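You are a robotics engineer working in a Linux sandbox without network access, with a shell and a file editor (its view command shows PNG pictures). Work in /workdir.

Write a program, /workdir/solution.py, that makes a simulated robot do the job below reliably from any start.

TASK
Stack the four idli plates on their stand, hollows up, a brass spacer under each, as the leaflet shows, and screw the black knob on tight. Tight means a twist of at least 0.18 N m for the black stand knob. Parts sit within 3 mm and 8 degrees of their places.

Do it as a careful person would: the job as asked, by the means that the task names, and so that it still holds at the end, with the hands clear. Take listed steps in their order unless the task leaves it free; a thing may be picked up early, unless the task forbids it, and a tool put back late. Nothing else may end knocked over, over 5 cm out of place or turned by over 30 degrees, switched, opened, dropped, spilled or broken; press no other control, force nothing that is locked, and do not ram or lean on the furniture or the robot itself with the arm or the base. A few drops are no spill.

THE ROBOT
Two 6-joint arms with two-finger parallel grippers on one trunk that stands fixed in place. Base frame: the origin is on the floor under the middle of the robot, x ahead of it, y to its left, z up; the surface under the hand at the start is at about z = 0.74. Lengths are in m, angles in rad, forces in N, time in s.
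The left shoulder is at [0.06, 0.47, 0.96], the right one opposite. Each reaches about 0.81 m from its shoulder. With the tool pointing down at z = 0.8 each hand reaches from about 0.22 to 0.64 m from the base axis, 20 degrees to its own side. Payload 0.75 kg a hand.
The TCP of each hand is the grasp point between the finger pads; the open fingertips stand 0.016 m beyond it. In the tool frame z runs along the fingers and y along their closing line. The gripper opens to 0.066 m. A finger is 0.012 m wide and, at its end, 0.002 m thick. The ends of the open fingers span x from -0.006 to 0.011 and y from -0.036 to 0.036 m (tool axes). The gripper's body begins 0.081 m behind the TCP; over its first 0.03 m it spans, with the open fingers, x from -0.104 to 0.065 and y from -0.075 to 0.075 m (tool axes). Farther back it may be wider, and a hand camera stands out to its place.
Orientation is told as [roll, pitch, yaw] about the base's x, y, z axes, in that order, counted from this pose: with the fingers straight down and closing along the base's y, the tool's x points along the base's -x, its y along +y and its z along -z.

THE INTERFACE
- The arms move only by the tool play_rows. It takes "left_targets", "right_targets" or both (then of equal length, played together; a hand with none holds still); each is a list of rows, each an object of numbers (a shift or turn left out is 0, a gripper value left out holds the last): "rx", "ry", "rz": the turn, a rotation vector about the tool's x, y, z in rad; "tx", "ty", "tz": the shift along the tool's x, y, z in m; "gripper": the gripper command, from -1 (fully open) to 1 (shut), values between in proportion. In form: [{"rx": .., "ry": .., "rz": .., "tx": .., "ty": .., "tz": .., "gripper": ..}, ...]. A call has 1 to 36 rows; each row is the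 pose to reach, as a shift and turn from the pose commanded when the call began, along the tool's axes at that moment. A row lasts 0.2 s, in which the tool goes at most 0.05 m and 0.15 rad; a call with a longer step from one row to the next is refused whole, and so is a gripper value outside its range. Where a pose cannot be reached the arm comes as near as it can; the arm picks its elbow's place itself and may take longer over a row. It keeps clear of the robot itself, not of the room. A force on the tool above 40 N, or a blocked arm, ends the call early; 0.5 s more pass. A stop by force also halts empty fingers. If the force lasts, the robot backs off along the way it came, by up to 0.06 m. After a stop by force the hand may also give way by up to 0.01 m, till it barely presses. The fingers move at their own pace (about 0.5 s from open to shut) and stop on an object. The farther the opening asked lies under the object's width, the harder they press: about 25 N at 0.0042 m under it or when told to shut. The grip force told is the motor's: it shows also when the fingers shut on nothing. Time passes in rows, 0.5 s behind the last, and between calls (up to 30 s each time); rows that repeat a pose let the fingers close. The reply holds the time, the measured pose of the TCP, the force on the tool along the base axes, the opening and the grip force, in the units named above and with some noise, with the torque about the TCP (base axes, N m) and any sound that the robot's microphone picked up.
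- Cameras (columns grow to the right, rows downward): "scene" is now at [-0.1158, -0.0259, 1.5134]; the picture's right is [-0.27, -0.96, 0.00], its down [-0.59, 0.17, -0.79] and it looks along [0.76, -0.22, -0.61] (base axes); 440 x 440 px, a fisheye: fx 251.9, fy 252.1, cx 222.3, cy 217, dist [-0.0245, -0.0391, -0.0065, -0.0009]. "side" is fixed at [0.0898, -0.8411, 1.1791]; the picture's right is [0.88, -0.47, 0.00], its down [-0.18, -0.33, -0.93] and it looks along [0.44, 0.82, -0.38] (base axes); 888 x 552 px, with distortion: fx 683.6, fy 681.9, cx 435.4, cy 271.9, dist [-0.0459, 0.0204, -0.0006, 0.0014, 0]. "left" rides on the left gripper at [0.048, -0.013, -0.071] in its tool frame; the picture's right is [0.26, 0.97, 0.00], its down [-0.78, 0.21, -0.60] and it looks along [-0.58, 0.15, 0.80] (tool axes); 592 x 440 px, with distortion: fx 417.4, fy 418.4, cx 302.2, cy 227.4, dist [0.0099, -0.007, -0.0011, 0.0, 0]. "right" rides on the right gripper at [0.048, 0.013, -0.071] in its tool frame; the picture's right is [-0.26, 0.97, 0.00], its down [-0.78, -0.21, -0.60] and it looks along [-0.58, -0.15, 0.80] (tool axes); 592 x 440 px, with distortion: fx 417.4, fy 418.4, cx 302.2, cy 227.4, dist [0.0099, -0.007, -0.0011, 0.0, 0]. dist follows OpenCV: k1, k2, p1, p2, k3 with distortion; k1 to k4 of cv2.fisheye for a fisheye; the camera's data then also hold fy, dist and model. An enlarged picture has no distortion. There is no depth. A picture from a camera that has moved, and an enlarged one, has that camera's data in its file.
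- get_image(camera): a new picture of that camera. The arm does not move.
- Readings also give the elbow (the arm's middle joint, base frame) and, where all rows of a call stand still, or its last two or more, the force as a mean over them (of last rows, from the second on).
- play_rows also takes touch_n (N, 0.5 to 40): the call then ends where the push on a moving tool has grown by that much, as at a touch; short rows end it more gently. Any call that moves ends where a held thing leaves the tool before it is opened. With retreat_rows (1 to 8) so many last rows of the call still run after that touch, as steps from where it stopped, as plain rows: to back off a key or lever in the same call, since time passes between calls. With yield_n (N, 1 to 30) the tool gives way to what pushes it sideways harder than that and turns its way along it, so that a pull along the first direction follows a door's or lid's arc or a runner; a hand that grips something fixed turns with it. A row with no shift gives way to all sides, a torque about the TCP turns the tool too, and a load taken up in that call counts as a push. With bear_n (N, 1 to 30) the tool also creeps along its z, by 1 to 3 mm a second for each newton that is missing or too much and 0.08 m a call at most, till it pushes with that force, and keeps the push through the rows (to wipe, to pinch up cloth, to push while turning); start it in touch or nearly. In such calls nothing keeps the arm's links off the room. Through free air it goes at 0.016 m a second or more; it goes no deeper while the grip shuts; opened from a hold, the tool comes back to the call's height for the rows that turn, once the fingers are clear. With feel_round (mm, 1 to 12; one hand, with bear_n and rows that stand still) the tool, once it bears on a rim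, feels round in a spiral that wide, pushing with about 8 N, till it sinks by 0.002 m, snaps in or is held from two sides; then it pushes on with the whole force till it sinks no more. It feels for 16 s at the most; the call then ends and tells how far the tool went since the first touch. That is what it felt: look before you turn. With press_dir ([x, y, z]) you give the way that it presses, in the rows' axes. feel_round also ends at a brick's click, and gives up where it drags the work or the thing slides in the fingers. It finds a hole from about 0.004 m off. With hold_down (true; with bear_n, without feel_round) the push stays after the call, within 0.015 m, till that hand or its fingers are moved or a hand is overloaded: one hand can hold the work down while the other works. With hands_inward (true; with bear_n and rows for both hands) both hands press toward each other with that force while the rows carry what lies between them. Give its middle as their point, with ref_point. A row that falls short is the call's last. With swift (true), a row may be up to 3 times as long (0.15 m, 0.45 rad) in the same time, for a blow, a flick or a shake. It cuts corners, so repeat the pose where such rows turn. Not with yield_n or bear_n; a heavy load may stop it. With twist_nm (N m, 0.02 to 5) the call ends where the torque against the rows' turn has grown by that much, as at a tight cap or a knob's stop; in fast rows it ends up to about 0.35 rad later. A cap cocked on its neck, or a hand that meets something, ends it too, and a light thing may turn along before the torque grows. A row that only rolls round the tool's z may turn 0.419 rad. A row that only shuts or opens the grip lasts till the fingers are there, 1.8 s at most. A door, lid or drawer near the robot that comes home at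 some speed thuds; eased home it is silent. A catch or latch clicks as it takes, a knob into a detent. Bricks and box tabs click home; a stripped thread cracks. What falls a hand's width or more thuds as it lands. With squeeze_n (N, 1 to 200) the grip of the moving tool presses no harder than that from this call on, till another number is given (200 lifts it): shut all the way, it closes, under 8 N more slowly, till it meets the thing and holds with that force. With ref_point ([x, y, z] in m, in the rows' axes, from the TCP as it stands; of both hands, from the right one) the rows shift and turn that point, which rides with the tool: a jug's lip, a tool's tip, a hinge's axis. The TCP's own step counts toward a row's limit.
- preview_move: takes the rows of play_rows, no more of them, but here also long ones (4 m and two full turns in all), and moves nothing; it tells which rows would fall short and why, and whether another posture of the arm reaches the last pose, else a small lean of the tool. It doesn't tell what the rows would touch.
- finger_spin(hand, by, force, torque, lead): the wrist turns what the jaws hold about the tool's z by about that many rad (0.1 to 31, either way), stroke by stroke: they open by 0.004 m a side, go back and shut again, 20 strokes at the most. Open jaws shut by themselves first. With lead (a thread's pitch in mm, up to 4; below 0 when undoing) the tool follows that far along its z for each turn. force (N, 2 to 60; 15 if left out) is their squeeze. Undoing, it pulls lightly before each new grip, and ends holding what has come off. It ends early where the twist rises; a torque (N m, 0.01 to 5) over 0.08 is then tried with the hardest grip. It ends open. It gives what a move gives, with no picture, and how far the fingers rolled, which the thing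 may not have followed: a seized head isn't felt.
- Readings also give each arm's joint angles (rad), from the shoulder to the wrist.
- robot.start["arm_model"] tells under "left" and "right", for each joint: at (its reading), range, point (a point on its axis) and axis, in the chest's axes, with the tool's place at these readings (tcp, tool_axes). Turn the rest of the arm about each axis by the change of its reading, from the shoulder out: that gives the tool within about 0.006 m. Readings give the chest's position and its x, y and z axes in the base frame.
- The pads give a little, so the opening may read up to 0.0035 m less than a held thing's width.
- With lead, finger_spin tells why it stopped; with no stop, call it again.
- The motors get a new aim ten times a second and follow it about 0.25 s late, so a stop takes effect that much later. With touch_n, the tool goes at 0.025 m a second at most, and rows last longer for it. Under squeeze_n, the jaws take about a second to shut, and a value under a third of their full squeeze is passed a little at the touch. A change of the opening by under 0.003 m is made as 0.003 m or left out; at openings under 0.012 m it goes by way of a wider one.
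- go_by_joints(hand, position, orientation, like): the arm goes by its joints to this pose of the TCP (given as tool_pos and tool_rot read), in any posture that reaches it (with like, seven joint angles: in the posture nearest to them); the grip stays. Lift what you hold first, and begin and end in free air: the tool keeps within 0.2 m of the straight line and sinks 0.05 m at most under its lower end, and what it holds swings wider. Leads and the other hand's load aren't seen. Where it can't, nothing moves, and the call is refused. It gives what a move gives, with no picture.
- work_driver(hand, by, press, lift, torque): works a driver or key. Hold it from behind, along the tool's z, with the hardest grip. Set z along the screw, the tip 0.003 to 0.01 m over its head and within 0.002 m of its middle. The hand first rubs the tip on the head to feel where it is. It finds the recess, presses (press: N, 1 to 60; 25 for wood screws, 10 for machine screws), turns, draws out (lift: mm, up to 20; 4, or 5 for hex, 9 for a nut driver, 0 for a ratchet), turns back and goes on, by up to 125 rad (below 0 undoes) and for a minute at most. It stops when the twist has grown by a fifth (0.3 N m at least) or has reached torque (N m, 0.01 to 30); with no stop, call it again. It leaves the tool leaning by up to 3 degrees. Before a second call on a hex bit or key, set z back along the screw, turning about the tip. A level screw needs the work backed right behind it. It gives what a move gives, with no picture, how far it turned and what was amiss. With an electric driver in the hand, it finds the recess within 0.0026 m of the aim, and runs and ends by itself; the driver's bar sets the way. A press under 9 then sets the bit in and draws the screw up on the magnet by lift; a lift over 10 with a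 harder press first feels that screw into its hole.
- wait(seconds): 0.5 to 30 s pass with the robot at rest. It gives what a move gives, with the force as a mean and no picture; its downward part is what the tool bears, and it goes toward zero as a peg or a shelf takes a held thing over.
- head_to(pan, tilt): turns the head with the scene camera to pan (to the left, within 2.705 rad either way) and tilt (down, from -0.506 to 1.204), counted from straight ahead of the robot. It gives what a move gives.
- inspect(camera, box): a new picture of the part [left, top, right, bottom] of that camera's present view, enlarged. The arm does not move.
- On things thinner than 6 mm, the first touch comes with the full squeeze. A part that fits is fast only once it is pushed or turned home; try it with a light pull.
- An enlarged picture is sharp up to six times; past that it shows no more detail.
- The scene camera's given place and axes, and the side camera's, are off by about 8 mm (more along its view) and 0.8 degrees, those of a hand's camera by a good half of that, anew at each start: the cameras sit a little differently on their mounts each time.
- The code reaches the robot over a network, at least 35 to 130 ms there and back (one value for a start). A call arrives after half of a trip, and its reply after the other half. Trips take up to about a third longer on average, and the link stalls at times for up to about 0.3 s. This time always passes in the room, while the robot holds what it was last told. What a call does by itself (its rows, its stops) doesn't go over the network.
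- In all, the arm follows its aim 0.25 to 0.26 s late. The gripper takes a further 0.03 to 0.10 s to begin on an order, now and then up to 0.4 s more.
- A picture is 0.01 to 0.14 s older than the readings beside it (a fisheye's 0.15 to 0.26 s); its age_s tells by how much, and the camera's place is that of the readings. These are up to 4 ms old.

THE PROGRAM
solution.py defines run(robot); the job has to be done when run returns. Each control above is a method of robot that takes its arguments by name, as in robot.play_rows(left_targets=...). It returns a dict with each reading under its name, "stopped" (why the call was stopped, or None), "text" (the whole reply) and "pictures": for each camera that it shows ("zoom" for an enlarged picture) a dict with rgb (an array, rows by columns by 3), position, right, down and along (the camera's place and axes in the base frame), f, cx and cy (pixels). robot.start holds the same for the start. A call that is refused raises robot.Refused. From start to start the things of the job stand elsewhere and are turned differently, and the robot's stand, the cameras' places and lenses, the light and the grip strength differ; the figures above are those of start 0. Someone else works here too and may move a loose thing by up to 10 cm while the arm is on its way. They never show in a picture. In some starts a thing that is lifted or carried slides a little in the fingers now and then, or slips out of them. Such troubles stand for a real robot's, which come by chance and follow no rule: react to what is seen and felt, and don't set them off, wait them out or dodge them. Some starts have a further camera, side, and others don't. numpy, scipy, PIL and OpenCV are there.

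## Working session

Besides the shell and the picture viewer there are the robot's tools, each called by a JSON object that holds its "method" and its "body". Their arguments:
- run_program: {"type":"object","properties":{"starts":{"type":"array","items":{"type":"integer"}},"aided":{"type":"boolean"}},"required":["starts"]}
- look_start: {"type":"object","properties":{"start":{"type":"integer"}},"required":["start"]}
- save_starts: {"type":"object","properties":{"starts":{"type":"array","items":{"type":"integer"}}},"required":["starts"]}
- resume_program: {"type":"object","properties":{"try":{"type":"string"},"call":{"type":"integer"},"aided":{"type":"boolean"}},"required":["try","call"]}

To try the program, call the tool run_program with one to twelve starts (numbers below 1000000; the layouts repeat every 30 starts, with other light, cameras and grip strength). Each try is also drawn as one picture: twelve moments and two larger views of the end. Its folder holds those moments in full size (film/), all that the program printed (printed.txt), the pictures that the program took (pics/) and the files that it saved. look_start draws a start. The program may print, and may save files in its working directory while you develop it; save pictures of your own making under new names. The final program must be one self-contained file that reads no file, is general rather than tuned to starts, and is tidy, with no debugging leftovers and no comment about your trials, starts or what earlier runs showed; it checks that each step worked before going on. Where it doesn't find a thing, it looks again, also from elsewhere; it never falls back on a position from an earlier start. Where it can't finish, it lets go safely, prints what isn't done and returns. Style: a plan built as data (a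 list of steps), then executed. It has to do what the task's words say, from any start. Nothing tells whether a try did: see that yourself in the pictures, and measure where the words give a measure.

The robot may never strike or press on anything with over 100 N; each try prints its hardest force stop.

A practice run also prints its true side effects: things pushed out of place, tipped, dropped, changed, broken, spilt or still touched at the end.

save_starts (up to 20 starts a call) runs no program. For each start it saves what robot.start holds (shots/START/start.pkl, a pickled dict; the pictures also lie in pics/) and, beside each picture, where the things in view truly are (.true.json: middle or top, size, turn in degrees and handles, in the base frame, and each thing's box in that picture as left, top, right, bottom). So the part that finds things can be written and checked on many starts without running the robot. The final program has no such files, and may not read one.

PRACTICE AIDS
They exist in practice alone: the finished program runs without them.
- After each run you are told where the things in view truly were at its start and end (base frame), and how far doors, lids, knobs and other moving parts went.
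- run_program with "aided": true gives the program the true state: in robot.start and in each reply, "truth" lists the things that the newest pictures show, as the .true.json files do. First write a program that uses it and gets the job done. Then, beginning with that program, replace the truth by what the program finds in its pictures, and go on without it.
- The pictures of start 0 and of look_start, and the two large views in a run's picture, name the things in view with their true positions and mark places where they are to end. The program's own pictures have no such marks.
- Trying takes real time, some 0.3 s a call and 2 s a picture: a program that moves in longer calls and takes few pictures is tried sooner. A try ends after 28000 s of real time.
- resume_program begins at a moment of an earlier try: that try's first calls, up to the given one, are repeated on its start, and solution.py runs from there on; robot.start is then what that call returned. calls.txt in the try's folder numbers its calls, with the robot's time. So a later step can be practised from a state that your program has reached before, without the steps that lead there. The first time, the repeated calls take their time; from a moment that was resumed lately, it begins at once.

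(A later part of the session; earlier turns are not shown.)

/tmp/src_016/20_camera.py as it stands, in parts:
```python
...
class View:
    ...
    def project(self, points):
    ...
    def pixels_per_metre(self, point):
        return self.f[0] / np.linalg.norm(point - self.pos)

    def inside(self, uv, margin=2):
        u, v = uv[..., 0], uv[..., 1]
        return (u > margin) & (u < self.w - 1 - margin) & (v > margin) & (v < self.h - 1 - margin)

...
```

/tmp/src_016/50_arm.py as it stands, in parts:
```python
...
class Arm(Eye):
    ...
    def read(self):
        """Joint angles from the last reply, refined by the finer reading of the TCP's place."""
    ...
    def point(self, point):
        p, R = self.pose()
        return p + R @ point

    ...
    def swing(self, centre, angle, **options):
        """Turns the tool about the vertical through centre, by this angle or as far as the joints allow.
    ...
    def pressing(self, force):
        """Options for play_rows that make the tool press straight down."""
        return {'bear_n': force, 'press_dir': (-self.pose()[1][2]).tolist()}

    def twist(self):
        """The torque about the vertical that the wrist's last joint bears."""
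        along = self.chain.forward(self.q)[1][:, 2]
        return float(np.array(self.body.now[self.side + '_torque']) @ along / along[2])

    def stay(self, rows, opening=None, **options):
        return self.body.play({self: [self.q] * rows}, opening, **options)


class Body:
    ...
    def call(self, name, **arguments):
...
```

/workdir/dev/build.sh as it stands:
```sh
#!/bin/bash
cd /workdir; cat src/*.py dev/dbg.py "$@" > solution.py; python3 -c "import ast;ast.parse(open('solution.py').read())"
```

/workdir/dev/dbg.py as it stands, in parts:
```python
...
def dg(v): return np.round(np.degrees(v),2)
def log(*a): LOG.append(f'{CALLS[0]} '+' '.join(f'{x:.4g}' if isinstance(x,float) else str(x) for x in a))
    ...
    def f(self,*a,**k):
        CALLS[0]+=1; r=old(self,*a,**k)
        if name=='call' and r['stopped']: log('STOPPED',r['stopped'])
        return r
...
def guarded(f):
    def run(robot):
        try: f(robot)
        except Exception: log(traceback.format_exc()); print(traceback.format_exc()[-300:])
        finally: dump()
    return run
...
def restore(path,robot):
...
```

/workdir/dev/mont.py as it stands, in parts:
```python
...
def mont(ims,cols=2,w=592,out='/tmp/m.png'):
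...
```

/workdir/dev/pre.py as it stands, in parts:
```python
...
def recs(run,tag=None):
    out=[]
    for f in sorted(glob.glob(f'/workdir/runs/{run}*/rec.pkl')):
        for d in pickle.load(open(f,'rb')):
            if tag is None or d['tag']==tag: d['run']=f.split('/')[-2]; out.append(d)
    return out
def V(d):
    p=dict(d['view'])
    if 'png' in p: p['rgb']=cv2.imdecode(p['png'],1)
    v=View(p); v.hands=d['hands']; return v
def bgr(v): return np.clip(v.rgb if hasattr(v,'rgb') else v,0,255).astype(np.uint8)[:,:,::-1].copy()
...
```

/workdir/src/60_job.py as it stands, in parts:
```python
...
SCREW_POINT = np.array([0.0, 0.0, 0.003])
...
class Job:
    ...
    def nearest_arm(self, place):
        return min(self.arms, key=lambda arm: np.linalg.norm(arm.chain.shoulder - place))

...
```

{"method": "run_program", "body": {"starts": [3,4,5,7,8,9], "aided": true}}

```text
start 3: the program ran to its end; ended at 623 s after 507 calls; force stops 0; side effects: none; picture: runs/018_start3/film.png
truly, at the start (base frame, m): idli stand foot middle [0.425, 0.085, 0.83], turned 127.0 degrees; brass spacer middle [0.31, 0.305, 0.751], turned -89.0 degrees; idli plate middle [0.347, 0.442, 0.755], turned -89.0 degrees; brass spacer middle [0.295, -0.125, 0.751], turned -90.0 degrees; idli plate middle [0.334, -0.262, 0.755], turned -65.0 degrees; brass spacer middle [0.37, 0.306, 0.751], turned -89.0 degrees; idli plate middle [0.543, 0.433, 0.755], turned 107.0 degrees; brass spacer middle [0.344, -0.115, 0.751], turned 61.0 degrees; idli plate middle [0.508, -0.19, 0.755], turned -15.0 degrees; black stand knob middle [0.49, -0.375, 0.754], turned -170.0 degrees; green drying tray middle [0.433, 0.402, 0.746], turned -89.0 degrees; orange drying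 tray middle [0.42, -0.22, 0.746], turned -90.0 degrees; idli stand leaflet middle [0.73, 0.08, 0.873], turned -90.0 degrees
truly, at the end (base frame, m): idli stand foot middle [0.289, -0.004, 0.83], turned 51.0 degrees; brass spacer middle [0.289, -0.004, 0.839], turned -146.0 degrees; idli plate middle [0.289, -0.005, 0.858], turned 174.0 degrees; brass spacer middle [0.288, -0.005, 0.763], turned -123.0 degrees; idli plate middle [0.288, -0.005, 0.782], turned -67.0 degrees; brass spacer middle [0.289, -0.004, 0.877], turned -152.0 degrees; idli plate middle [0.289, -0.004, 0.896], turned -7.0 degrees; brass spacer middle [0.289, -0.005, 0.801], turned -38.0 degrees; idli plate middle [0.289, -0.005, 0.82], turned -7.0 degrees; black stand knob middle [0.289, -0.004, 0.922], turned -133.0 degrees; green drying tray middle [0.433, 0.402, 0.746], turned -89.0 degrees; orange drying tray middle [0.42, -0.22, 0.746], turned -90.0 degrees; yellow napkin middle [0.611, -0.509, 0.746], its own corners [[0.537, -0.508, 0.741], [0.434, -0.604, 0.742], [0.621, -0.447, 0.742], [0.805, -0.443, 0.749]], 54% lying open
The knob is tight: the wrist read 0.43 N m.
Done.

start 4: the program ran to its end; ended at 638 s after 560 calls; force stops 0; side effects: none; picture: runs/018_start4/film.png
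truly, at the start (base frame, m): idli stand foot middle [0.52, -0.128, 0.83], turned 126.0 degrees; brass spacer middle [0.381, 0.08, 0.751], turned -89.0 degrees; idli plate middle [0.417, 0.218, 0.755], turned -89.0 degrees; brass spacer middle [0.392, -0.312, 0.751], turned -92.0 degrees; idli plate middle [0.426, -0.45, 0.755], turned -67.0 degrees; brass spacer middle [0.441, 0.082, 0.751], turned -89.0 degrees; idli plate middle [0.593, 0.149, 0.755], turned -39.0 degrees; brass spacer middle [0.452, -0.314, 0.751], turned -92.0 degrees; idli plate middle [0.602, -0.384, 0.755], turned -17.0 degrees; black stand knob middle [0.565, -0.511, 0.758], turned -92.0 degrees; orange drying tray middle [0.513, -0.411, 0.746], turned -92.0 degrees; green drying tray middle [0.504, 0.178, 0.746], turned -89.0 degrees
truly, at the end (base frame, m): idli stand foot middle [0.354, -0.05, 0.83], turned 38.0 degrees; brass spacer middle [0.354, -0.051, 0.839], turned -170.0 degrees; idli plate middle [0.354, -0.051, 0.858], turned -178.0 degrees; brass spacer middle [0.355, -0.05, 0.763], turned -104.0 degrees; idli plate middle [0.354, -0.05, 0.782], turned -58.0 degrees; brass spacer middle [0.354, -0.05, 0.877], turned -170.0 degrees; idli plate middle [0.355, -0.05, 0.896], turned -118.0 degrees; brass spacer middle [0.354, -0.05, 0.801], turned -109.0 degrees; idli plate middle [0.354, -0.05, 0.82], turned -117.0 degrees; black stand knob middle [0.354, -0.05, 0.922], turned -59.0 degrees; orange drying tray middle [0.513, -0.411, 0.746], turned -92.0 degrees; green drying tray middle [0.504, 0.178, 0.746], turned -89.0 degrees
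The knob is tight: the wrist read 0.42 N m.
Done.

start 5: the program ran to its end; ended at 507 s after 628 calls; force stops 0; side effects: none; picture: runs/018_start5/film.png
truly, at the start (base frame, m): idli stand foot middle [0.498, -0.015, 0.83], turned 161.0 degrees; brass spacer middle [0.295, 0.178, 0.751], turned -88.0 degrees; idli plate middle [0.328, 0.316, 0.755], turned -88.0 degrees; brass spacer middle [0.285, -0.228, 0.751], turned -91.0 degrees; idli plate middle [0.322, -0.366, 0.755], turned -66.0 degrees; brass spacer middle [0.355, 0.18, 0.751], turned -88.0 degrees; idli plate middle [0.577, 0.31, 0.756], turned 20.0 degrees; brass spacer middle [0.345, -0.229, 0.751], turned -91.0 degrees; idli plate middle [0.497, -0.296, 0.755], turned -16.0 degrees; black stand knob middle [0.463, -0.423, 0.758], turned -91.0 degrees; orange drying tray middle [0.409, -0.325, 0.746], turned -91.0 degrees; green drying tray middle [0.416, 0.278, 0.746], turned -88.0 degrees; idli stand leaflet middle [0.731, -0.027, 0.873], turned -93.0 degrees
truly, at the end (base frame, m): idli stand foot middle [0.38, -0.049, 0.83], turned 162.0 degrees; brass spacer middle [0.381, -0.05, 0.839], turned -39.0 degrees; idli plate middle [0.38, -0.05, 0.858], turned 135.0 degrees; brass spacer middle [0.38, -0.05, 0.763], turned -34.0 degrees; idli plate middle [0.38, -0.05, 0.782], turned 16.0 degrees; brass spacer middle [0.38, -0.05, 0.877], turned -61.0 degrees; idli plate middle [0.527, 0.105, 0.752], turned -71.0 degrees; brass spacer middle [0.38, -0.049, 0.801], turned -39.0 degrees; idli plate middle [0.38, -0.049, 0.82], turned -43.0 degrees; black stand knob middle [0.463, -0.423, 0.758], turned -91.0 degrees; orange drying tray middle [0.409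, -0.325, 0.746], turned -91.0 degrees; green drying tray middle [0.416, 0.279, 0.746], turned -87.0 degrees; yellow napkin middle [0.611, -0.61, 0.746], its own corners [[0.536, -0.608, 0.741], [0.434, -0.704, 0.742], [0.621, -0.548, 0.742], [0.805, -0.543, 0.749]], 54% lying open
Trouble in the step "put plate 4 on the rod": stopped in row 26 (left hand): the held thing left the tool; the commanded pose is now the measured one
Trouble in the step "put plate 4 on the rod": no loose plate is to be seen
Trouble in the step "put plate 4 on the rod": no loose plate is to be seen
Trouble in the step "put plate 4 on the rod": no loose plate is to be seen
Trouble in the step "put plate 4 on the rod": no loose plate is to be seen
Not done: put plate 4 on the rod; stagger plate 4; set the knob on the rod; screw the knob tight; take the hands clear

start 7: the program ran to its end; ended at 860 s after 793 calls; force stops 0; side effects: none; picture: runs/018_start7/film.png
truly, at the start (base frame, m): idli stand foot middle [0.569, -0.094, 0.83], turned 173.0 degrees; brass spacer middle [0.325, 0.152, 0.751], turned -90.0 degrees; idli plate middle [0.365, 0.289, 0.755], turned -90.0 degrees; brass spacer middle [0.34, -0.265, 0.751], turned -89.0 degrees; idli plate middle [0.381, -0.402, 0.755], turned -64.0 degrees; brass spacer middle [0.385, 0.152, 0.751], turned -90.0 degrees; idli plate middle [0.538, 0.216, 0.755], turned -40.0 degrees; brass spacer middle [0.4, -0.265, 0.751], turned -89.0 degrees; idli plate middle [0.554, -0.327, 0.755], turned -14.0 degrees; black stand knob middle [0.523, -0.456, 0.758], turned -89.0 degrees; orange drying tray middle [0.467, -0.359, 0.746], turned -89.0 degrees; green drying tray middle [0.45, 0.246, 0.746], turned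 -90.0 degrees
truly, at the end (base frame, m): idli stand foot middle [0.363, -0.026, 0.83], turned 167.0 degrees; brass spacer middle [0.364, -0.027, 0.839], turned -145.0 degrees; idli plate middle [0.363, -0.027, 0.858], turned -101.0 degrees; brass spacer middle [0.363, -0.026, 0.763], turned -22.0 degrees; idli plate middle [0.363, -0.026, 0.782], turned 21.0 degrees; brass spacer middle [0.363, -0.027, 0.877], turned -74.0 degrees; idli plate middle [0.363, -0.027, 0.896], turned -40.0 degrees; brass spacer middle [0.363, -0.026, 0.801], turned -22.0 degrees; idli plate middle [0.364, -0.026, 0.82], turned -39.0 degrees; black stand knob middle [0.363, -0.026, 0.922], turned 7.0 degrees; orange drying tray middle [0.467, -0.359, 0.746], turned -89.0 degrees; green drying tray middle [0.45, 0.246, 0.746], turned -90.0 degrees
Trouble in the step "put spacer 2 on the rod": the spacer is not before the fingers
Trouble in the step "put spacer 2 on the rod": stopped in row 5 (right hand): the held thing left the tool; the commanded pose is now the measured one
Trouble in the step "screw the knob tight": stopped in row 1 (right hand): the held thing left the tool; the commanded pose is now the measured one
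Trouble in the step "screw the knob tight": stopped in row 1 (right hand): the held thing left the tool; the commanded pose is now the measured one
Trouble in the step "screw the knob tight": stopped in row 1 (right hand): the held thing left the tool; the commanded pose is now the measured one
The knob is tight: the wrist read 0.32 N m.
Done.

start 8: the program ran to its end; ended at 641 s after 557 calls; force stops 0; side effects: none; picture: runs/018_start8/film.png
truly, at the start (base frame, m): idli stand foot middle [0.465, -0.01, 0.83], turned 145.0 degrees; brass spacer middle [0.288, 0.204, 0.751], turned -93.0 degrees; idli plate middle [0.334, 0.339, 0.755], turned -93.0 degrees; brass spacer middle [0.295, -0.225, 0.751], turned -90.0 degrees; idli plate middle [0.334, -0.362, 0.755], turned -65.0 degrees; brass spacer middle [0.348, 0.201, 0.751], turned -93.0 degrees; idli plate middle [0.525, 0.234, 0.756], turned 4.0 degrees; brass spacer middle [0.355, -0.225, 0.751], turned -90.0 degrees; idli plate middle [0.508, -0.29, 0.755], turned -15.0 degrees; black stand knob middle [0.475, -0.418, 0.758], turned -90.0 degrees; green drying tray middle [0.418, 0.292, 0.746], turned -93.0 degrees; orange drying tray middle [0.42, -0.32, 0.746], turned -90.0 degrees; idli stand leaflet middle [0.729, 0.041, 0.873], turned -89.0 degrees
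truly, at the end (base frame, m): idli stand foot middle [0.373, -0.06, 0.83], turned 83.0 degrees; brass spacer middle [0.373, -0.06, 0.839], turned -117.0 degrees; idli plate middle [0.373, -0.06, 0.858], turned 72.0 degrees; brass spacer middle [0.373, -0.06, 0.763], turned -97.0 degrees; idli plate middle [0.373, -0.06, 0.782], turned -48.0 degrees; brass spacer middle [0.373, -0.06, 0.877], turned 147.0 degrees; idli plate middle [0.373, -0.06, 0.896], turned -109.0 degrees; brass spacer middle [0.373, -0.06, 0.801], turned -102.0 degrees; idli plate middle [0.373, -0.06, 0.82], turned -106.0 degrees; black stand knob middle [0.373, -0.06, 0.922], turned -46.0 degrees; orange drying tray middle [0.42, -0.32, 0.746], turned -90.0 degrees; green drying tray middle [0.418, 0.292, 0.746], turned -93.0 degrees; yellow napkin middle [0.611, -0.61, 0.746], its own corners [[0.536, -0.608, 0.741], [0.434, -0.704, 0.742], [0.621, -0.548, 0.742], [0.805, -0.543, 0.749]], 54% lying open
The knob is tight: the wrist read 0.42 N m.
Done.

start 9: the program ran to its end; ended at 656 s after 571 calls; force stops 0; side effects: none; picture: runs/018_start9/film.png
truly, at the start (base frame, m): idli stand foot middle [0.401, 0.101, 0.83], turned 48.0 degrees; brass spacer middle [0.292, 0.284, 0.751], turned -92.0 degrees; idli plate middle [0.335, 0.42, 0.755], turned -92.0 degrees; brass spacer middle [0.295, -0.175, 0.751], turned -90.0 degrees; idli plate middle [0.334, -0.312, 0.755], turned -65.0 degrees; brass spacer middle [0.352, 0.283, 0.751], turned -92.0 degrees; idli plate middle [0.523, 0.393, 0.755], turned 99.0 degrees; brass spacer middle [0.355, -0.175, 0.751], turned -90.0 degrees; idli plate middle [0.508, -0.24, 0.755], turned -15.0 degrees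; black stand knob middle [0.475, -0.368, 0.758], turned -90.0 degrees; green drying tray middle [0.42, 0.375, 0.746], turned -92.0 degrees; orange drying tray middle [0.42, -0.27, 0.746], turned -90.0 degrees; idli stand leaflet middle [0.733, 0.045, 0.873], turned -90.0 degrees
truly, at the end (base frame, m): idli stand foot middle [0.354, -0.032, 0.83], turned -156.0 degrees; brass spacer middle [0.354, -0.032, 0.839], turned 93.0 degrees; idli plate middle [0.354, -0.032, 0.858], turned 47.0 degrees; brass spacer middle [0.354, -0.032, 0.763], turned 104.0 degrees; idli plate middle [0.354, -0.032, 0.782], turned 167.0 degrees; brass spacer middle [0.354, -0.032, 0.877], turned 87.0 degrees; idli plate middle [0.354, -0.032, 0.896], turned -134.0 degrees; brass spacer middle [0.354, -0.032, 0.801], turned 117.0 degrees; idli plate middle [0.354, -0.032, 0.82], turned -133.0 degrees; black stand knob middle [0.354, -0.032, 0.922], turned 172.0 degrees; green drying tray middle [0.42, 0.375, 0.746], turned -92.0 degrees; orange drying tray middle [0.42, -0.27, 0.746], turned -90.0 degrees; yellow napkin middle [0.611, -0.56, 0.746], its own corners [[0.536, -0.558, 0.741], [0.434, -0.654, 0.742], [0.621, -0.498, 0.742], [0.805, -0.493, 0.749]], 54% lying open
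Trouble in the step "bring the stand within reach": the rod's tip is not where it should be
The knob is tight: the wrist read 0.42 N m.
Done.
```

```bash
cd /workdir; grep -v -e press -e lower runs/018_start5/log.txt | sed -n '/put plate 4/,$p' | cut -c1-200 | head -40; echo; grep -v -e press -e lower runs/018_start7/log.txt | sed -n '/set the knob/,$p' | cut -c1-200; echo;  grep -v -e press -e lower runs/018_start9/log.txt | sed -n '/bring the/,/put spacer 1/p' | cut -c1-200
```

```text
344 ===== put plate 4 on the rod 367.4
348 rod [381.8 -49.7] [-1.2  0.8 -1.4] 0.7532913
350 look plate [ 0.2 -0.2  0.7] [-1.44  0.05] 12
350 grip 3.179 25 20 [ 0.38  0.67  1.63 -0.46  0.44  0.83] [ 1.02  0.63  0.98 -0.01  1.09  0.  ]
352 close [-0.5 -0.3 -0.5] 0.9028
361 settle [-0.1  0.9  0.6]
362 width 0.0182
364 held [-0.6  0.1  0.5] [-0.12  1.19 -0.  ] 0.9828 0.0182
365   vents [-0.6  0.1  0.5] [0.06 1.2  4.82] 4
366 STOPPED stopped in row 26 (left hand): the held thing left the tool; the commanded pose is now the measured one
366 TROUBLE put plate 4 on the rod stopped in row 26 (left hand): the held thing left the tool; the commanded pose is now the measured one 22
383 survey [381.9 -48.8 740. ] [('knob', array([ 466.4, -421.7]), 0.98)]
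432 TROUBLE put plate 4 on the rod no loose plate is to be seen 12
448 survey [381.9 -48.8 740. ] [('knob', array([ 466.4, -421.7]), 0.98)]
497 TROUBLE put plate 4 on the rod no loose plate is to be seen 12
513 survey [381.9 -48.8 740. ] [('knob', array([ 466.4, -421.7]), 0.98)]
562 TROUBLE put plate 4 on the rod no loose plate is to be seen 12
578 survey [381.9 -48.8 740. ] [('knob', array([ 466.4, -421.7]), 0.98)]
627 TROUBLE put plate 4 on the rod no loose plate is to be seen 12
627 ===== let go 503.8

480 ===== set the knob on the rod 493.1
483 top plate [ 0.7  2.5 -1.9] [0.22 0.23] -0.6 12
487 rod [383.6 -45.5] [-0.2  1.8 -2.1] 0.8267462
489 look knob [-0.2  1.   2. ] [-0.02 -0.  ] 0.9531
489 grip 0.1473 0 0 [ 0.05  0.65  1.59 -0.06  0.9  -0.03] [ 0.93  0.68  0.85 -0.06  1.62 -0.03]
491 close [ 0.4  0.5 -0.4] 0.8906
500 settle [0.3 0.3 0.7]
501 width 0.0304
503 held [-0.6  0.4 -0.2] [ 0.27 -0.57 -0.  ] 0.8475 0.0304
505 still 0.542 0.542 [0. 0.]
506 held [-0.1 -1.3  0.5] [-2.03 -3.65  0.  ] 0.7458 0.0306
518 hover [0.4 0.2 0.4]
525 knob depth [0.3 0.1 6.2]
531 top plate [ 0.3 -1.1 -1.9] [0.16 0.2 ] 0.47 12
532 top knob [-0.6  0.   6.4] 0.8281
532 ===== screw the knob tight 559.6
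534 top plate [-0.   0.1 -1.9] [0.18 0.2 ] 0.34 12
535 top knob [-0.9  0.   5.9] 0.8594
537 close [0.  1.  0.1] 0.8125
540 close [ 1.4 -0.  -0.1] 0.8281
543 stroke 0 [ 0.6  1.  -5.8] [-0.6  0.1  0.5]
544 width 0.0302
548 close [-2.4 -0.6 -0.7] 0.875
553 stroke 5.286 [-1.8  0.4 -6.6] [ 0.2 -0.1  0.4]
554 width 0.0304
558 close [-2.  -0.6 -1. ] 0.8906
559 stroke 10.57 [-3.8 -0.3 -7.6] [ 0.3 -0.4 -1. ]
560 width 0.0302
564 close [-0.7 -2.  -0.9] 0.8438
567 stroke 15.86 [-4.5 -2.3 -8.5] [0.3 0.4 1.2]
568 width 0.0302
572 close [-0.7 -0.7 -0.6] 0.8594
572 stroke 21.14 [-5.2 -3.  -9.1] [ 0.6 -0.3 -0.6]
573 width 0.0302
577 close [-0.2 -0.1 -0.8] 0.8281
580 stroke 26.43 [-5.5 -3.1 -9.9] [-0.   0.2  0.6]
581 width 0.0304
585 close [-0.3 -0.8 -0.6] 0.8438
585 stroke 31.72 [ -5.8  -3.9 -10.5] [-0.6  0.1 -1.5]
586 width 0.0302
587 STOPPED stopped in row 9 (right hand): the torque grew by the amount asked; the commanded pose is now the measured one
590 close [-0.2  1.5 -0.7] 0.8281
593 stroke 37 [ -6.   -2.4 -11.3] [-0.4 -0.1 -0.1]
594 width 0.0302
616 twists [0.   0.19 0.21 0.26 0.23 0.27 0.29 0.29 0.3  0.29 0.26 0.35 0.39 0.11 0.3  0.2  0.29 0.23 0.45 0.14 0.2 ]
619 close [-1.1  6.7  0.2] 0.7656
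623 stroke 42 [ -7.    4.3 -11.1] [ 0.4 -0.3  0.4]
624 width 0.0302
637 STOPPED stopped in row 1 (right hand): the held thing left the tool; the commanded pose is now the measured one
637 TROUBLE screw the knob tight stopped in row 1 (right hand): the held thing left the tool; the commanded pose is now the measured one 15
647 survey [367.8 -38.8 740. ] []
649 top plate [ 2.9 -0.1 -2.1] [0.33 0.14] -50.93 8
650 top knob [-0.2  0.3  0.7] 0.7812
652 close [0.  1.6 0.2] 0.8281
655 close [ 1.1  0.1 -0.1] 0.8125
661 stroke 0 [  0.9   2.  -11.2] [ 0.7 -0.1 -0.6]
662 width 0.0302
663 STOPPED stopped in row 2 (right hand): the torque grew by the amount asked; the commanded pose is now the measured one
666 close [ 0.4  0.  -0.1] 0.8281
667 stroke 5.286 [  1.3   2.  -11.2] [ 0.5 -0.4 -1.3]
668 width 0.0302
684 STOPPED stopped in row 1 (right hand): the held thing left the tool; the commanded pose is now the measured one
684 TROUBLE screw the knob tight stopped in row 1 (right hand): the held thing left the tool; the commanded pose is now the measured one 15
694 survey [366.4 -31.5 740. ] []
698 top plate [ 4.   0.1 -1.5] [-0.03  0.39] -5.76 12
699 top knob [-0.1  0.3  0.8] 0.875
701 close [-1.   1.3 -0.3] 0.8438
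704 close [ 0.8 -0.3 -0.4] 0.8281
710 stroke 0 [ -0.3   1.3 -11.3] [-0.4 -0.4 -0.7]
711 width 0.0302
712 STOPPED stopped in row 2 (right hand): the torque grew by the amount asked; the commanded pose is now the measured one
715 close [-0.6  0.3 -0.3] 0.8594
715 stroke 5.286 [ -0.9   1.7 -11.5] [-0.5  0.1 -0.7]
716 width 0.0302
729 STOPPED stopped in row 1 (right hand): the held thing left the tool; the commanded pose is now the measured one
729 TROUBLE screw the knob tight stopped in row 1 (right hand): the held thing left the tool; the commanded pose is now the measured one 15
739 survey [359.9 -25.9 740. ] []
741 top plate [ 3.   0.4 -2.5] [0.26 0.24] -6.17 8
742 top knob [-0.5 -0.2  0.9] 0.7812
744 close [0.6 1.7 0.2] 0.875
747 close [ 1.  -0.2 -0.2] 0.8281
753 stroke 0 [  1.1   1.3 -11.4] [ 0.2 -1.  -1.6]
754 width 0.0304
758 close [-1.2 -0.6 -0.1] 0.8281
764 stroke 5.286 [ -0.1   0.8 -11.5] [-0.1  0.5  0.4]
765 width 0.0302
766 STOPPED stopped in row 2 (right hand): the torque grew by the amount asked; the commanded pose is now the measured one
769 close [ 0.2  0.2 -0. ] 0.8438
769 stroke 10.57 [  0.1   0.9 -11.5] [0.7 0.2 0.3]
770 width 0.0302
786 twists [0.   0.22 0.33 0.38 0.42 0.21 0.32 0.3  0.3  0.34 0.2  0.44 0.29 0.32 0.58]
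791 top plate [-0.1  2.7 -2.1] [0.14 0.16] 53.99 12
792 top knob [-0.7  0.   1.4] 0.8438
792 ===== take the hands clear 856.6

52 ===== bring the stand within reach 28.8
52 place [402.5  97.6 740. ] [330. -20. 740.] 1.38 0.04146 0.5595 0.5248
54 foot [-1.2  0.4  0.3] 0.8774
58 rod [411.8  86.6] [ 10.4 -11.5   0.2] 0.3346715
58 TROUBLE bring the stand within reach the rod's tip is not where it should be 13
76 survey [395.4   2.8 740. ] [('spacer', array([ 295.9, -178.2]), 0.93), ('spacer', array([294. , 281.9]), 0.9), ('spacer', array([354.4, 280.1]), 0.93), ('spacer', array([ 355.9, -178.4]), 0.95), ('
76 place [395.4   2.8 740. ] [353.8 -35.  740. ] 0.547 0.01688 0.5842 0.5249
78 foot [-1.3 -0.   0.3] 0.8962
82 rod [393.8   3.4] [-0.2  0.6  0.3] 1.0984669
90 rod width 0.0057 30
91 lifted [-2.3  3.9 14.5]
97 foot [-0.1 -0.4  0.3] 0.8396
97 set down [ 3.2 -5.1  0. ]
97 place [356.9 -40.1 740. ] [356.9 -40.1 740. ] 0 0 0.5903 0.5224
97 ===== put spacer 1 on the rod 76.9
```

View /workdir/runs/018_start5/film.png

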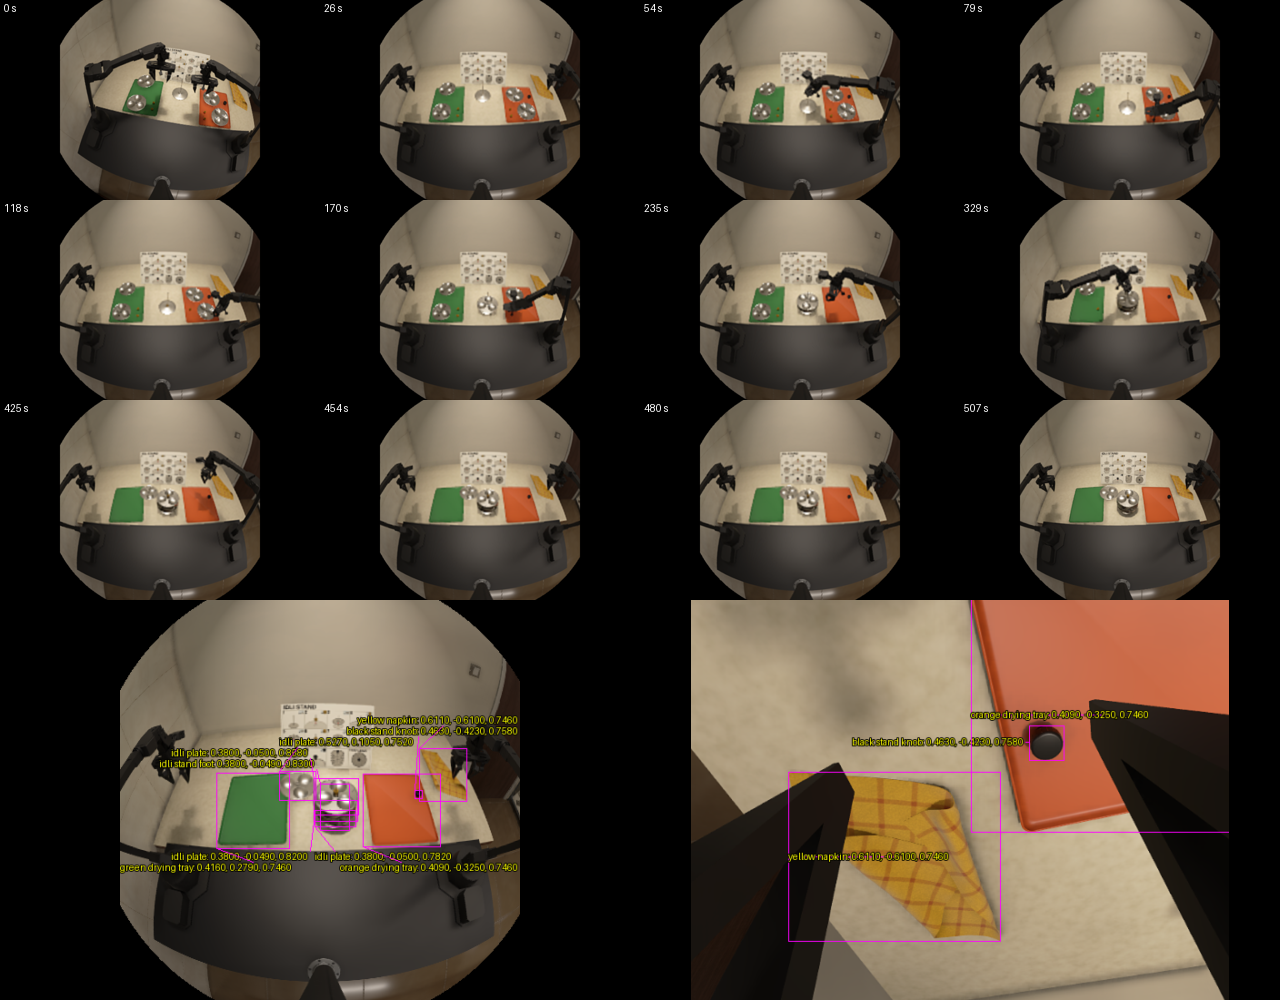

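```bash
cd /workdir; cat dev/mont.py; cat > /tmp/t.py <<'E'
exec(open('/workdir/dev/pre.py').read())
R=[d for d in recs('018_start5') if 366<d['call']<433]
P=np.array([0.527,0.105,0.752]); ims=[]
for d in R:
    v=V(d); uv=v.project(P); 
    ok=v.inside(uv,20) and (P-v.pos)@v.R[:,2]>0
    print(d['call'],d['tag'],d['side'],d['zoom'],ok, round(v.pixels_per_metre(P)))
    if ok and v.pixels_per_metre(P)>900:
        r=int(0.1*v.pixels_per_metre(P)); im=bgr(v); M=np.float32([[200/r,0,200-uv[0]*200/r],[0,200/r,200-uv[1]*200/r]]); im=cv2.warpAffine(im,M,(400,400)); cv2.putText(im,str(d['call']),(5,20),0,0.6,(0,255,0),2); ims.append(im)
print(len(ims)); mont(ims[:9],3)
E
python3 /tmp/t.py
```

```text
import sys,cv2,numpy as np
def mont(ims,cols=2,w=592,out='/tmp/m.png'):
    h=int(w*440/592); L=[]
    for im in ims:
        name=''
        if isinstance(im,str): name=im.split('/')[-1][:-4]; im=cv2.imread(im)
        s=min(w/im.shape[1],h/im.shape[0]); a=cv2.resize(im,None,fx=s,fy=s,interpolation=cv2.INTER_AREA if s<1 else cv2.INTER_CUBIC)
        c=np.zeros((h,w,3),np.uint8); c[:min(h,a.shape[0]),:min(w,a.shape[1])]=a[:h,:w]
        cv2.putText(c,name,(4,14),0,0.45,(255,255,0),1); L.append(c)
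    while len(L)%cols: L.append(np.zeros((h,w,3),np.uint8))
    cv2.imwrite(out,np.vstack([np.hstack(L[i:i+cols]) for i in range(0,len(L),cols)]))
if __name__=='__main__': mont(sys.argv[3:],int(sys.argv[1]),int(sys.argv[2]))
371 aim head False True 253
372 table head False True 253
373 table head True False 673
374 table head True True 760
375 table head True False 686
376 find head True False 1493
377 find head True True 1456
378 find head True False 1482
379 find head True False 1474
380 find head True False 1438
381 find head True False 1491
382 find head True True 1435
383 find head True False 1213
385 table left False True 861
386 find left True True 2092
387 find left True False 2071
388 find left True False 2243
389 find left True False 2424
390 find left True False 1872
391 find left True True 2502
393 table left False True 706
394 find left True True 1831
395 find left True True 2095
396 find left True True 2095
397 find left True False 1190
398 find left True True 1871
399 find left True False 1502
401 table left False True 968
402 find left True True 2106
403 find left True False 1656
404 find left True False 2286
405 find left True False 2517
406 find left True False 2105
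407 find left True False 1674
410 table right False True 693
411 find right True True 1958
412 find right True False 1534
413 find right True False 2034
414 find right True False 1447
415 find right True False 1726
416 find right True False 1120
418 table right False False 573
419 find right True False 1735
420 find right True False 1735
421 find right True False 963
422 find right True False 962
423 find right True False 1733
424 find right True False 1223
426 table right False False 738
427 find right True False 1242
428 find right True False 1595
429 find right True False 1247
430 find right True False 1245
431 find right True False 2039
432 find right True False 1249
11
```

View /tmp/m.png

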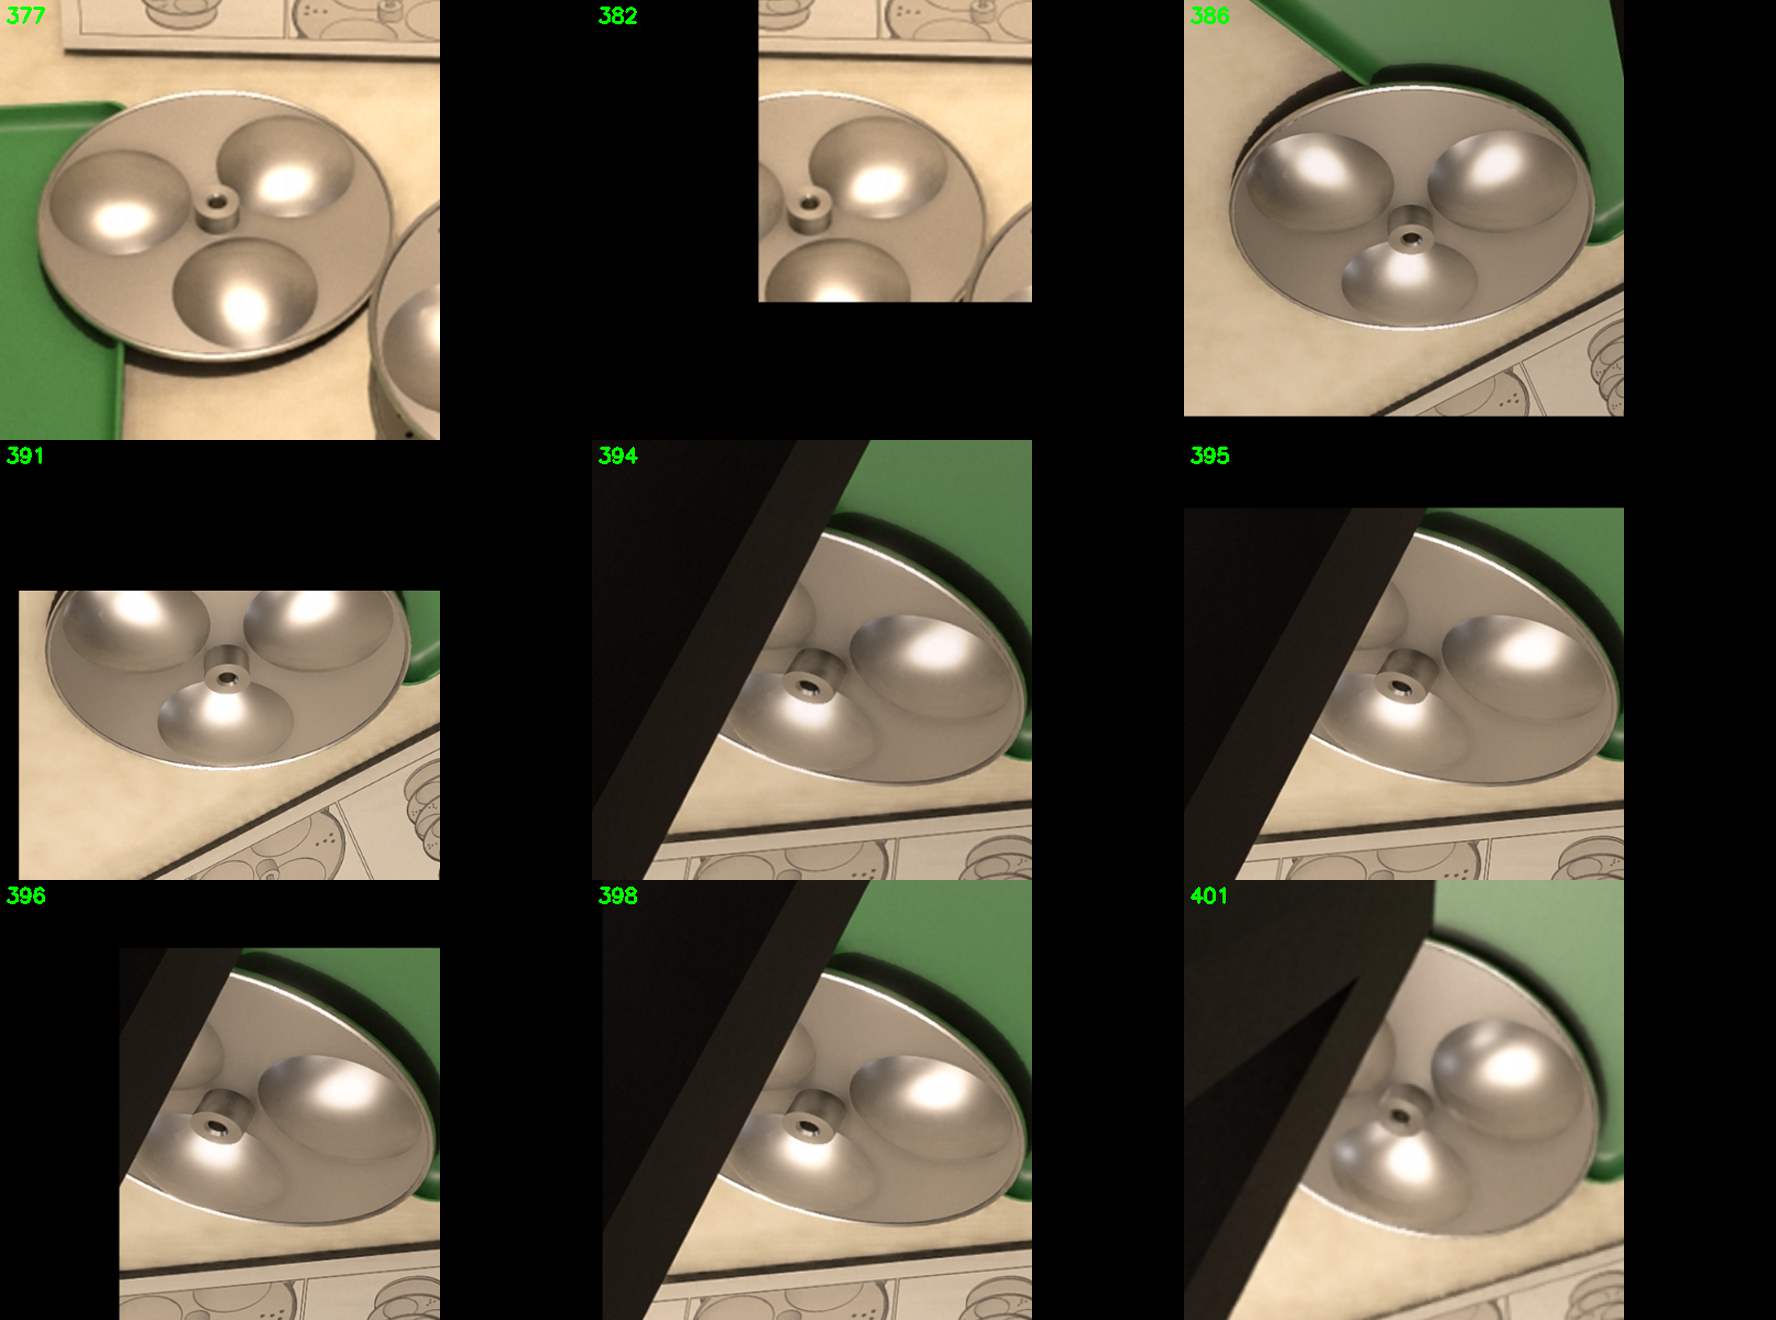

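```bash
cd /workdir; ls runs/018_start7/; cat dev/e9.py | head -30; sed -n 585,597p runs/018_start7/calls.txt; cat > dev/k1.py <<'E'
def run(robot):
    j=restore('/workdir/runs/018_start7/state_0532_17.pkl',robot); arm=j.nearest_arm(j.stand)
    def T():
        d=robot.get_image(camera='right'); t={x['name']:x for x in d['truth']}
        k=t['black stand knob']; f=t.get('idli stand foot',{}); pl=[x for x in d['truth'] if 'plate' in x['name']]
        return k.get('turned'),f.get('turned'),[x.get('turned') for x in pl],f.get('middle')
    d=robot.get_image(camera='right'); log(d['truth'][0])
    c=arm.point(SCREW_POINT)
    for _ in range(5):
        arm.swing(c,-0.08); log('free',arm.twist())
    arm.swing(c,0.4); log('back',arm.twist())
    arm.stay(3,0); log('shut',arm.opening,j.body.now['right_gripper_force'],arm.twist())
    for press in (6,9,12):
        arm.stay(6,**arm.pressing(press)); log('press',press,j.body.now['right_force'],arm.twist())
        for _ in range(7):
            try: arm.swing(c,-0.08,**arm.pressing(press))
            except Trouble as e: log(e)
            tw=arm.twist(); F=j.body.now['right_force']; q=arm.q[5]
            log(' step',tw,F,dg(q),[ (x['name'][:10],x.get('turn',x.get('turned'))) for x in robot.get_image(camera='right')['truth'] if 'spacer' not in x['name'] and 'tray' not in x['name']])
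        arm.stay(5,**arm.pressing(1)); arm.stay(2,0.048); arm.swing(c,0.56); arm.stay(3,0)
run=guarded(run)
E
dev/build.sh dev/k1.py
```

```text
calls.txt
film
film.png
log.txt
pics
printed.txt
rec.pkl
solution.py
state_0017_1.pkl
state_0035_2.pkl
state_0052_3.pkl
state_0071_4.pkl
state_0107_5.pkl
state_0145_6.pkl
state_0267_8.pkl
state_0302_9.pkl
state_0352_11.pkl
state_0399_12.pkl
state_0431_14.pkl
state_0480_15.pkl
state_0532_17.pkl
state_0792_18.pkl
state_0793_19.pkl
def tr(j,robot):
    r=robot.get_image(camera='scene'); CALLS[0]+=1
    out=[]
    for t in r.get('truth',[]) if isinstance(r.get('truth'),list) else r['truth']['things']:
        if 'tray' in t['name'] or 'spacer' in t['name']: continue
        out.append((t['name'][-4:],t['yaw'],t['tilt']))
        last=t
    log('TRUTH',out,last['centre'],'rel',(out[-1][1]-out[0][1])%360-360)
@guarded
def run(robot):
    j=restore('/workdir/runs/013_start0/state_0497_seat.pkl',robot)
    j.body.now=robot.start
    for a in j.arms: a.read()
    arm=j.arms[1]; held=j.held; tip=j.study[1]; R=j.placing_axes(arm,held,tip)
    def st(tag):
        n=j.body.now
        log(tag, n['time'], 'miss',mm(tip - arm.point(held.base)), 'q7',round(arm.q[5],3), 'F',n['right_force'],'T',n['right_torque'],'w',arm.opening, n['stopped'], [k for k in n if 'sound' in k or 'mean' in k])
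    def roll(by,rate=0.4,hold=0,**k):
        n=math.ceil(abs(by)/rate)
        j.body.call('play_rows',right_targets=[{'rz':by*min(i+1,n)/n} for i in range(n+hold)],**k); st(f'roll {by:.2f}')
    for k in range(12):
        roll(0.12,rate=0.06,hold=6 if k==0 else 1,bear_n=12)
        tz=[]
        for i in range(2):
            j.body.call('wait',seconds=0.5); tz.append((j.body.now['right_torque'][2],j.body.now['right_force'][2]))
        log(tz)
        tr(j,robot)
    log(j.body.now['text'][-900:])
585 647.8 s inspect
586 649.2 s play_rows
587 653.3 s play_rows
588 654.5 s play_rows
589 656.7 s play_rows
590 656.8 s inspect
591 657.6 s play_rows
592 658.4 s play_rows
593 659.2 s play_rows
594 660.5 s play_rows
595 662.4 s play_rows
596 663.3 s play_rows
597 664.1 s play_rows
```

```bash
cd /workdir; cat > dev/k1.py <<'E'
def tr(robot):
    r=robot.get_image(camera='scene'); T=r['truth'] if isinstance(r['truth'],list) else r['truth']['things']
    return [(t['name'][-4:],t['yaw']) for t in T if 'tray' not in t['name'] and 'spacer' not in t['name']]
@guarded
def run(robot):
    j=restore('/workdir/runs/018_start7/state_0532_17.pkl',robot); arm=j.nearest_arm(j.stand)
    c=arm.point(SCREW_POINT); log(tr(robot))
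    for _ in range(5):
        arm.swing(c,-0.08); log('free',arm.twist())
    arm.swing(c,0.4); log('back',arm.twist())
    arm.stay(3,0); log('shut',arm.opening,j.body.now['right_gripper_force'],arm.twist())
    for press in (6,9,12):
        arm.stay(6,**arm.pressing(press)); log('press',press,j.body.now['right_force'],arm.twist())
        for _ in range(7):
            try: arm.swing(c,-0.08,**arm.pressing(press))
            except Trouble as e: log(e)
            tw=arm.twist(); F=j.body.now['right_force']; q=arm.q[5]; Tq=j.body.now['right_torque']
            j.body.call('wait',seconds=0.5)
            log(' step',tw,arm.twist(),F,Tq,dg(q),tr(robot))
        arm.stay(5,**arm.pressing(1)); arm.stay(2,0.048); arm.swing(c,0.56); arm.stay(3,0)
E
dev/build.sh dev/k1.py
```

```text
(no output)
```

{"method": "resume_program", "body": {"try": "018_start7", "call": 593, "aided": true}}

```text
start 7: the program ran to its end; ended at 728 s after 86 calls; force stops 0; side effects: id knob is still touched; picture: runs/019_start7/film.png
truly, at the start (base frame, m): idli stand foot middle [0.569, -0.094, 0.83], turned 173.0 degrees; brass spacer middle [0.325, 0.152, 0.751], turned -90.0 degrees; idli plate middle [0.365, 0.289, 0.755], turned -90.0 degrees; brass spacer middle [0.34, -0.265, 0.751], turned -89.0 degrees; idli plate middle [0.381, -0.402, 0.755], turned -64.0 degrees; brass spacer middle [0.385, 0.152, 0.751], turned -90.0 degrees; idli plate middle [0.538, 0.216, 0.755], turned -40.0 degrees; brass spacer middle [0.4, -0.265, 0.751], turned -89.0 degrees; idli plate middle [0.554, -0.327, 0.755], turned -14.0 degrees; black stand knob middle [0.523, -0.456, 0.758], turned -89.0 degrees; orange drying tray middle [0.467, -0.359, 0.746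], turned -89.0 degrees; green drying tray middle [0.45, 0.246, 0.746], turned -90.0 degrees
truly, at the end (base frame, m): idli stand foot middle [0.378, -0.054, 0.83], turned 125.0 degrees; brass spacer middle [0.378, -0.055, 0.839], turned 173.0 degrees; idli plate middle [0.378, -0.054, 0.858], turned -143.0 degrees; brass spacer middle [0.379, -0.054, 0.763], turned -64.0 degrees; idli plate middle [0.378, -0.054, 0.782], turned -21.0 degrees; brass spacer middle [0.378, -0.054, 0.877], turned -117.0 degrees; idli plate middle [0.378, -0.055, 0.896], turned -83.0 degrees; brass spacer middle [0.379, -0.054, 0.801], turned -64.0 degrees; idli plate middle [0.379, -0.054, 0.82], turned -81.0 degrees; black stand knob middle [0.378, -0.054, 0.922], turned -37.0 degrees; green drying tray middle [0.45, 0.246, 0.746], turned -90.0 degrees; orange drying tray middle [0.467, -0.359, 0.746], turned -89.0 degrees; idli stand leaflet middle [0.783, -0.076, 0.873], turned -90.0 degrees
```

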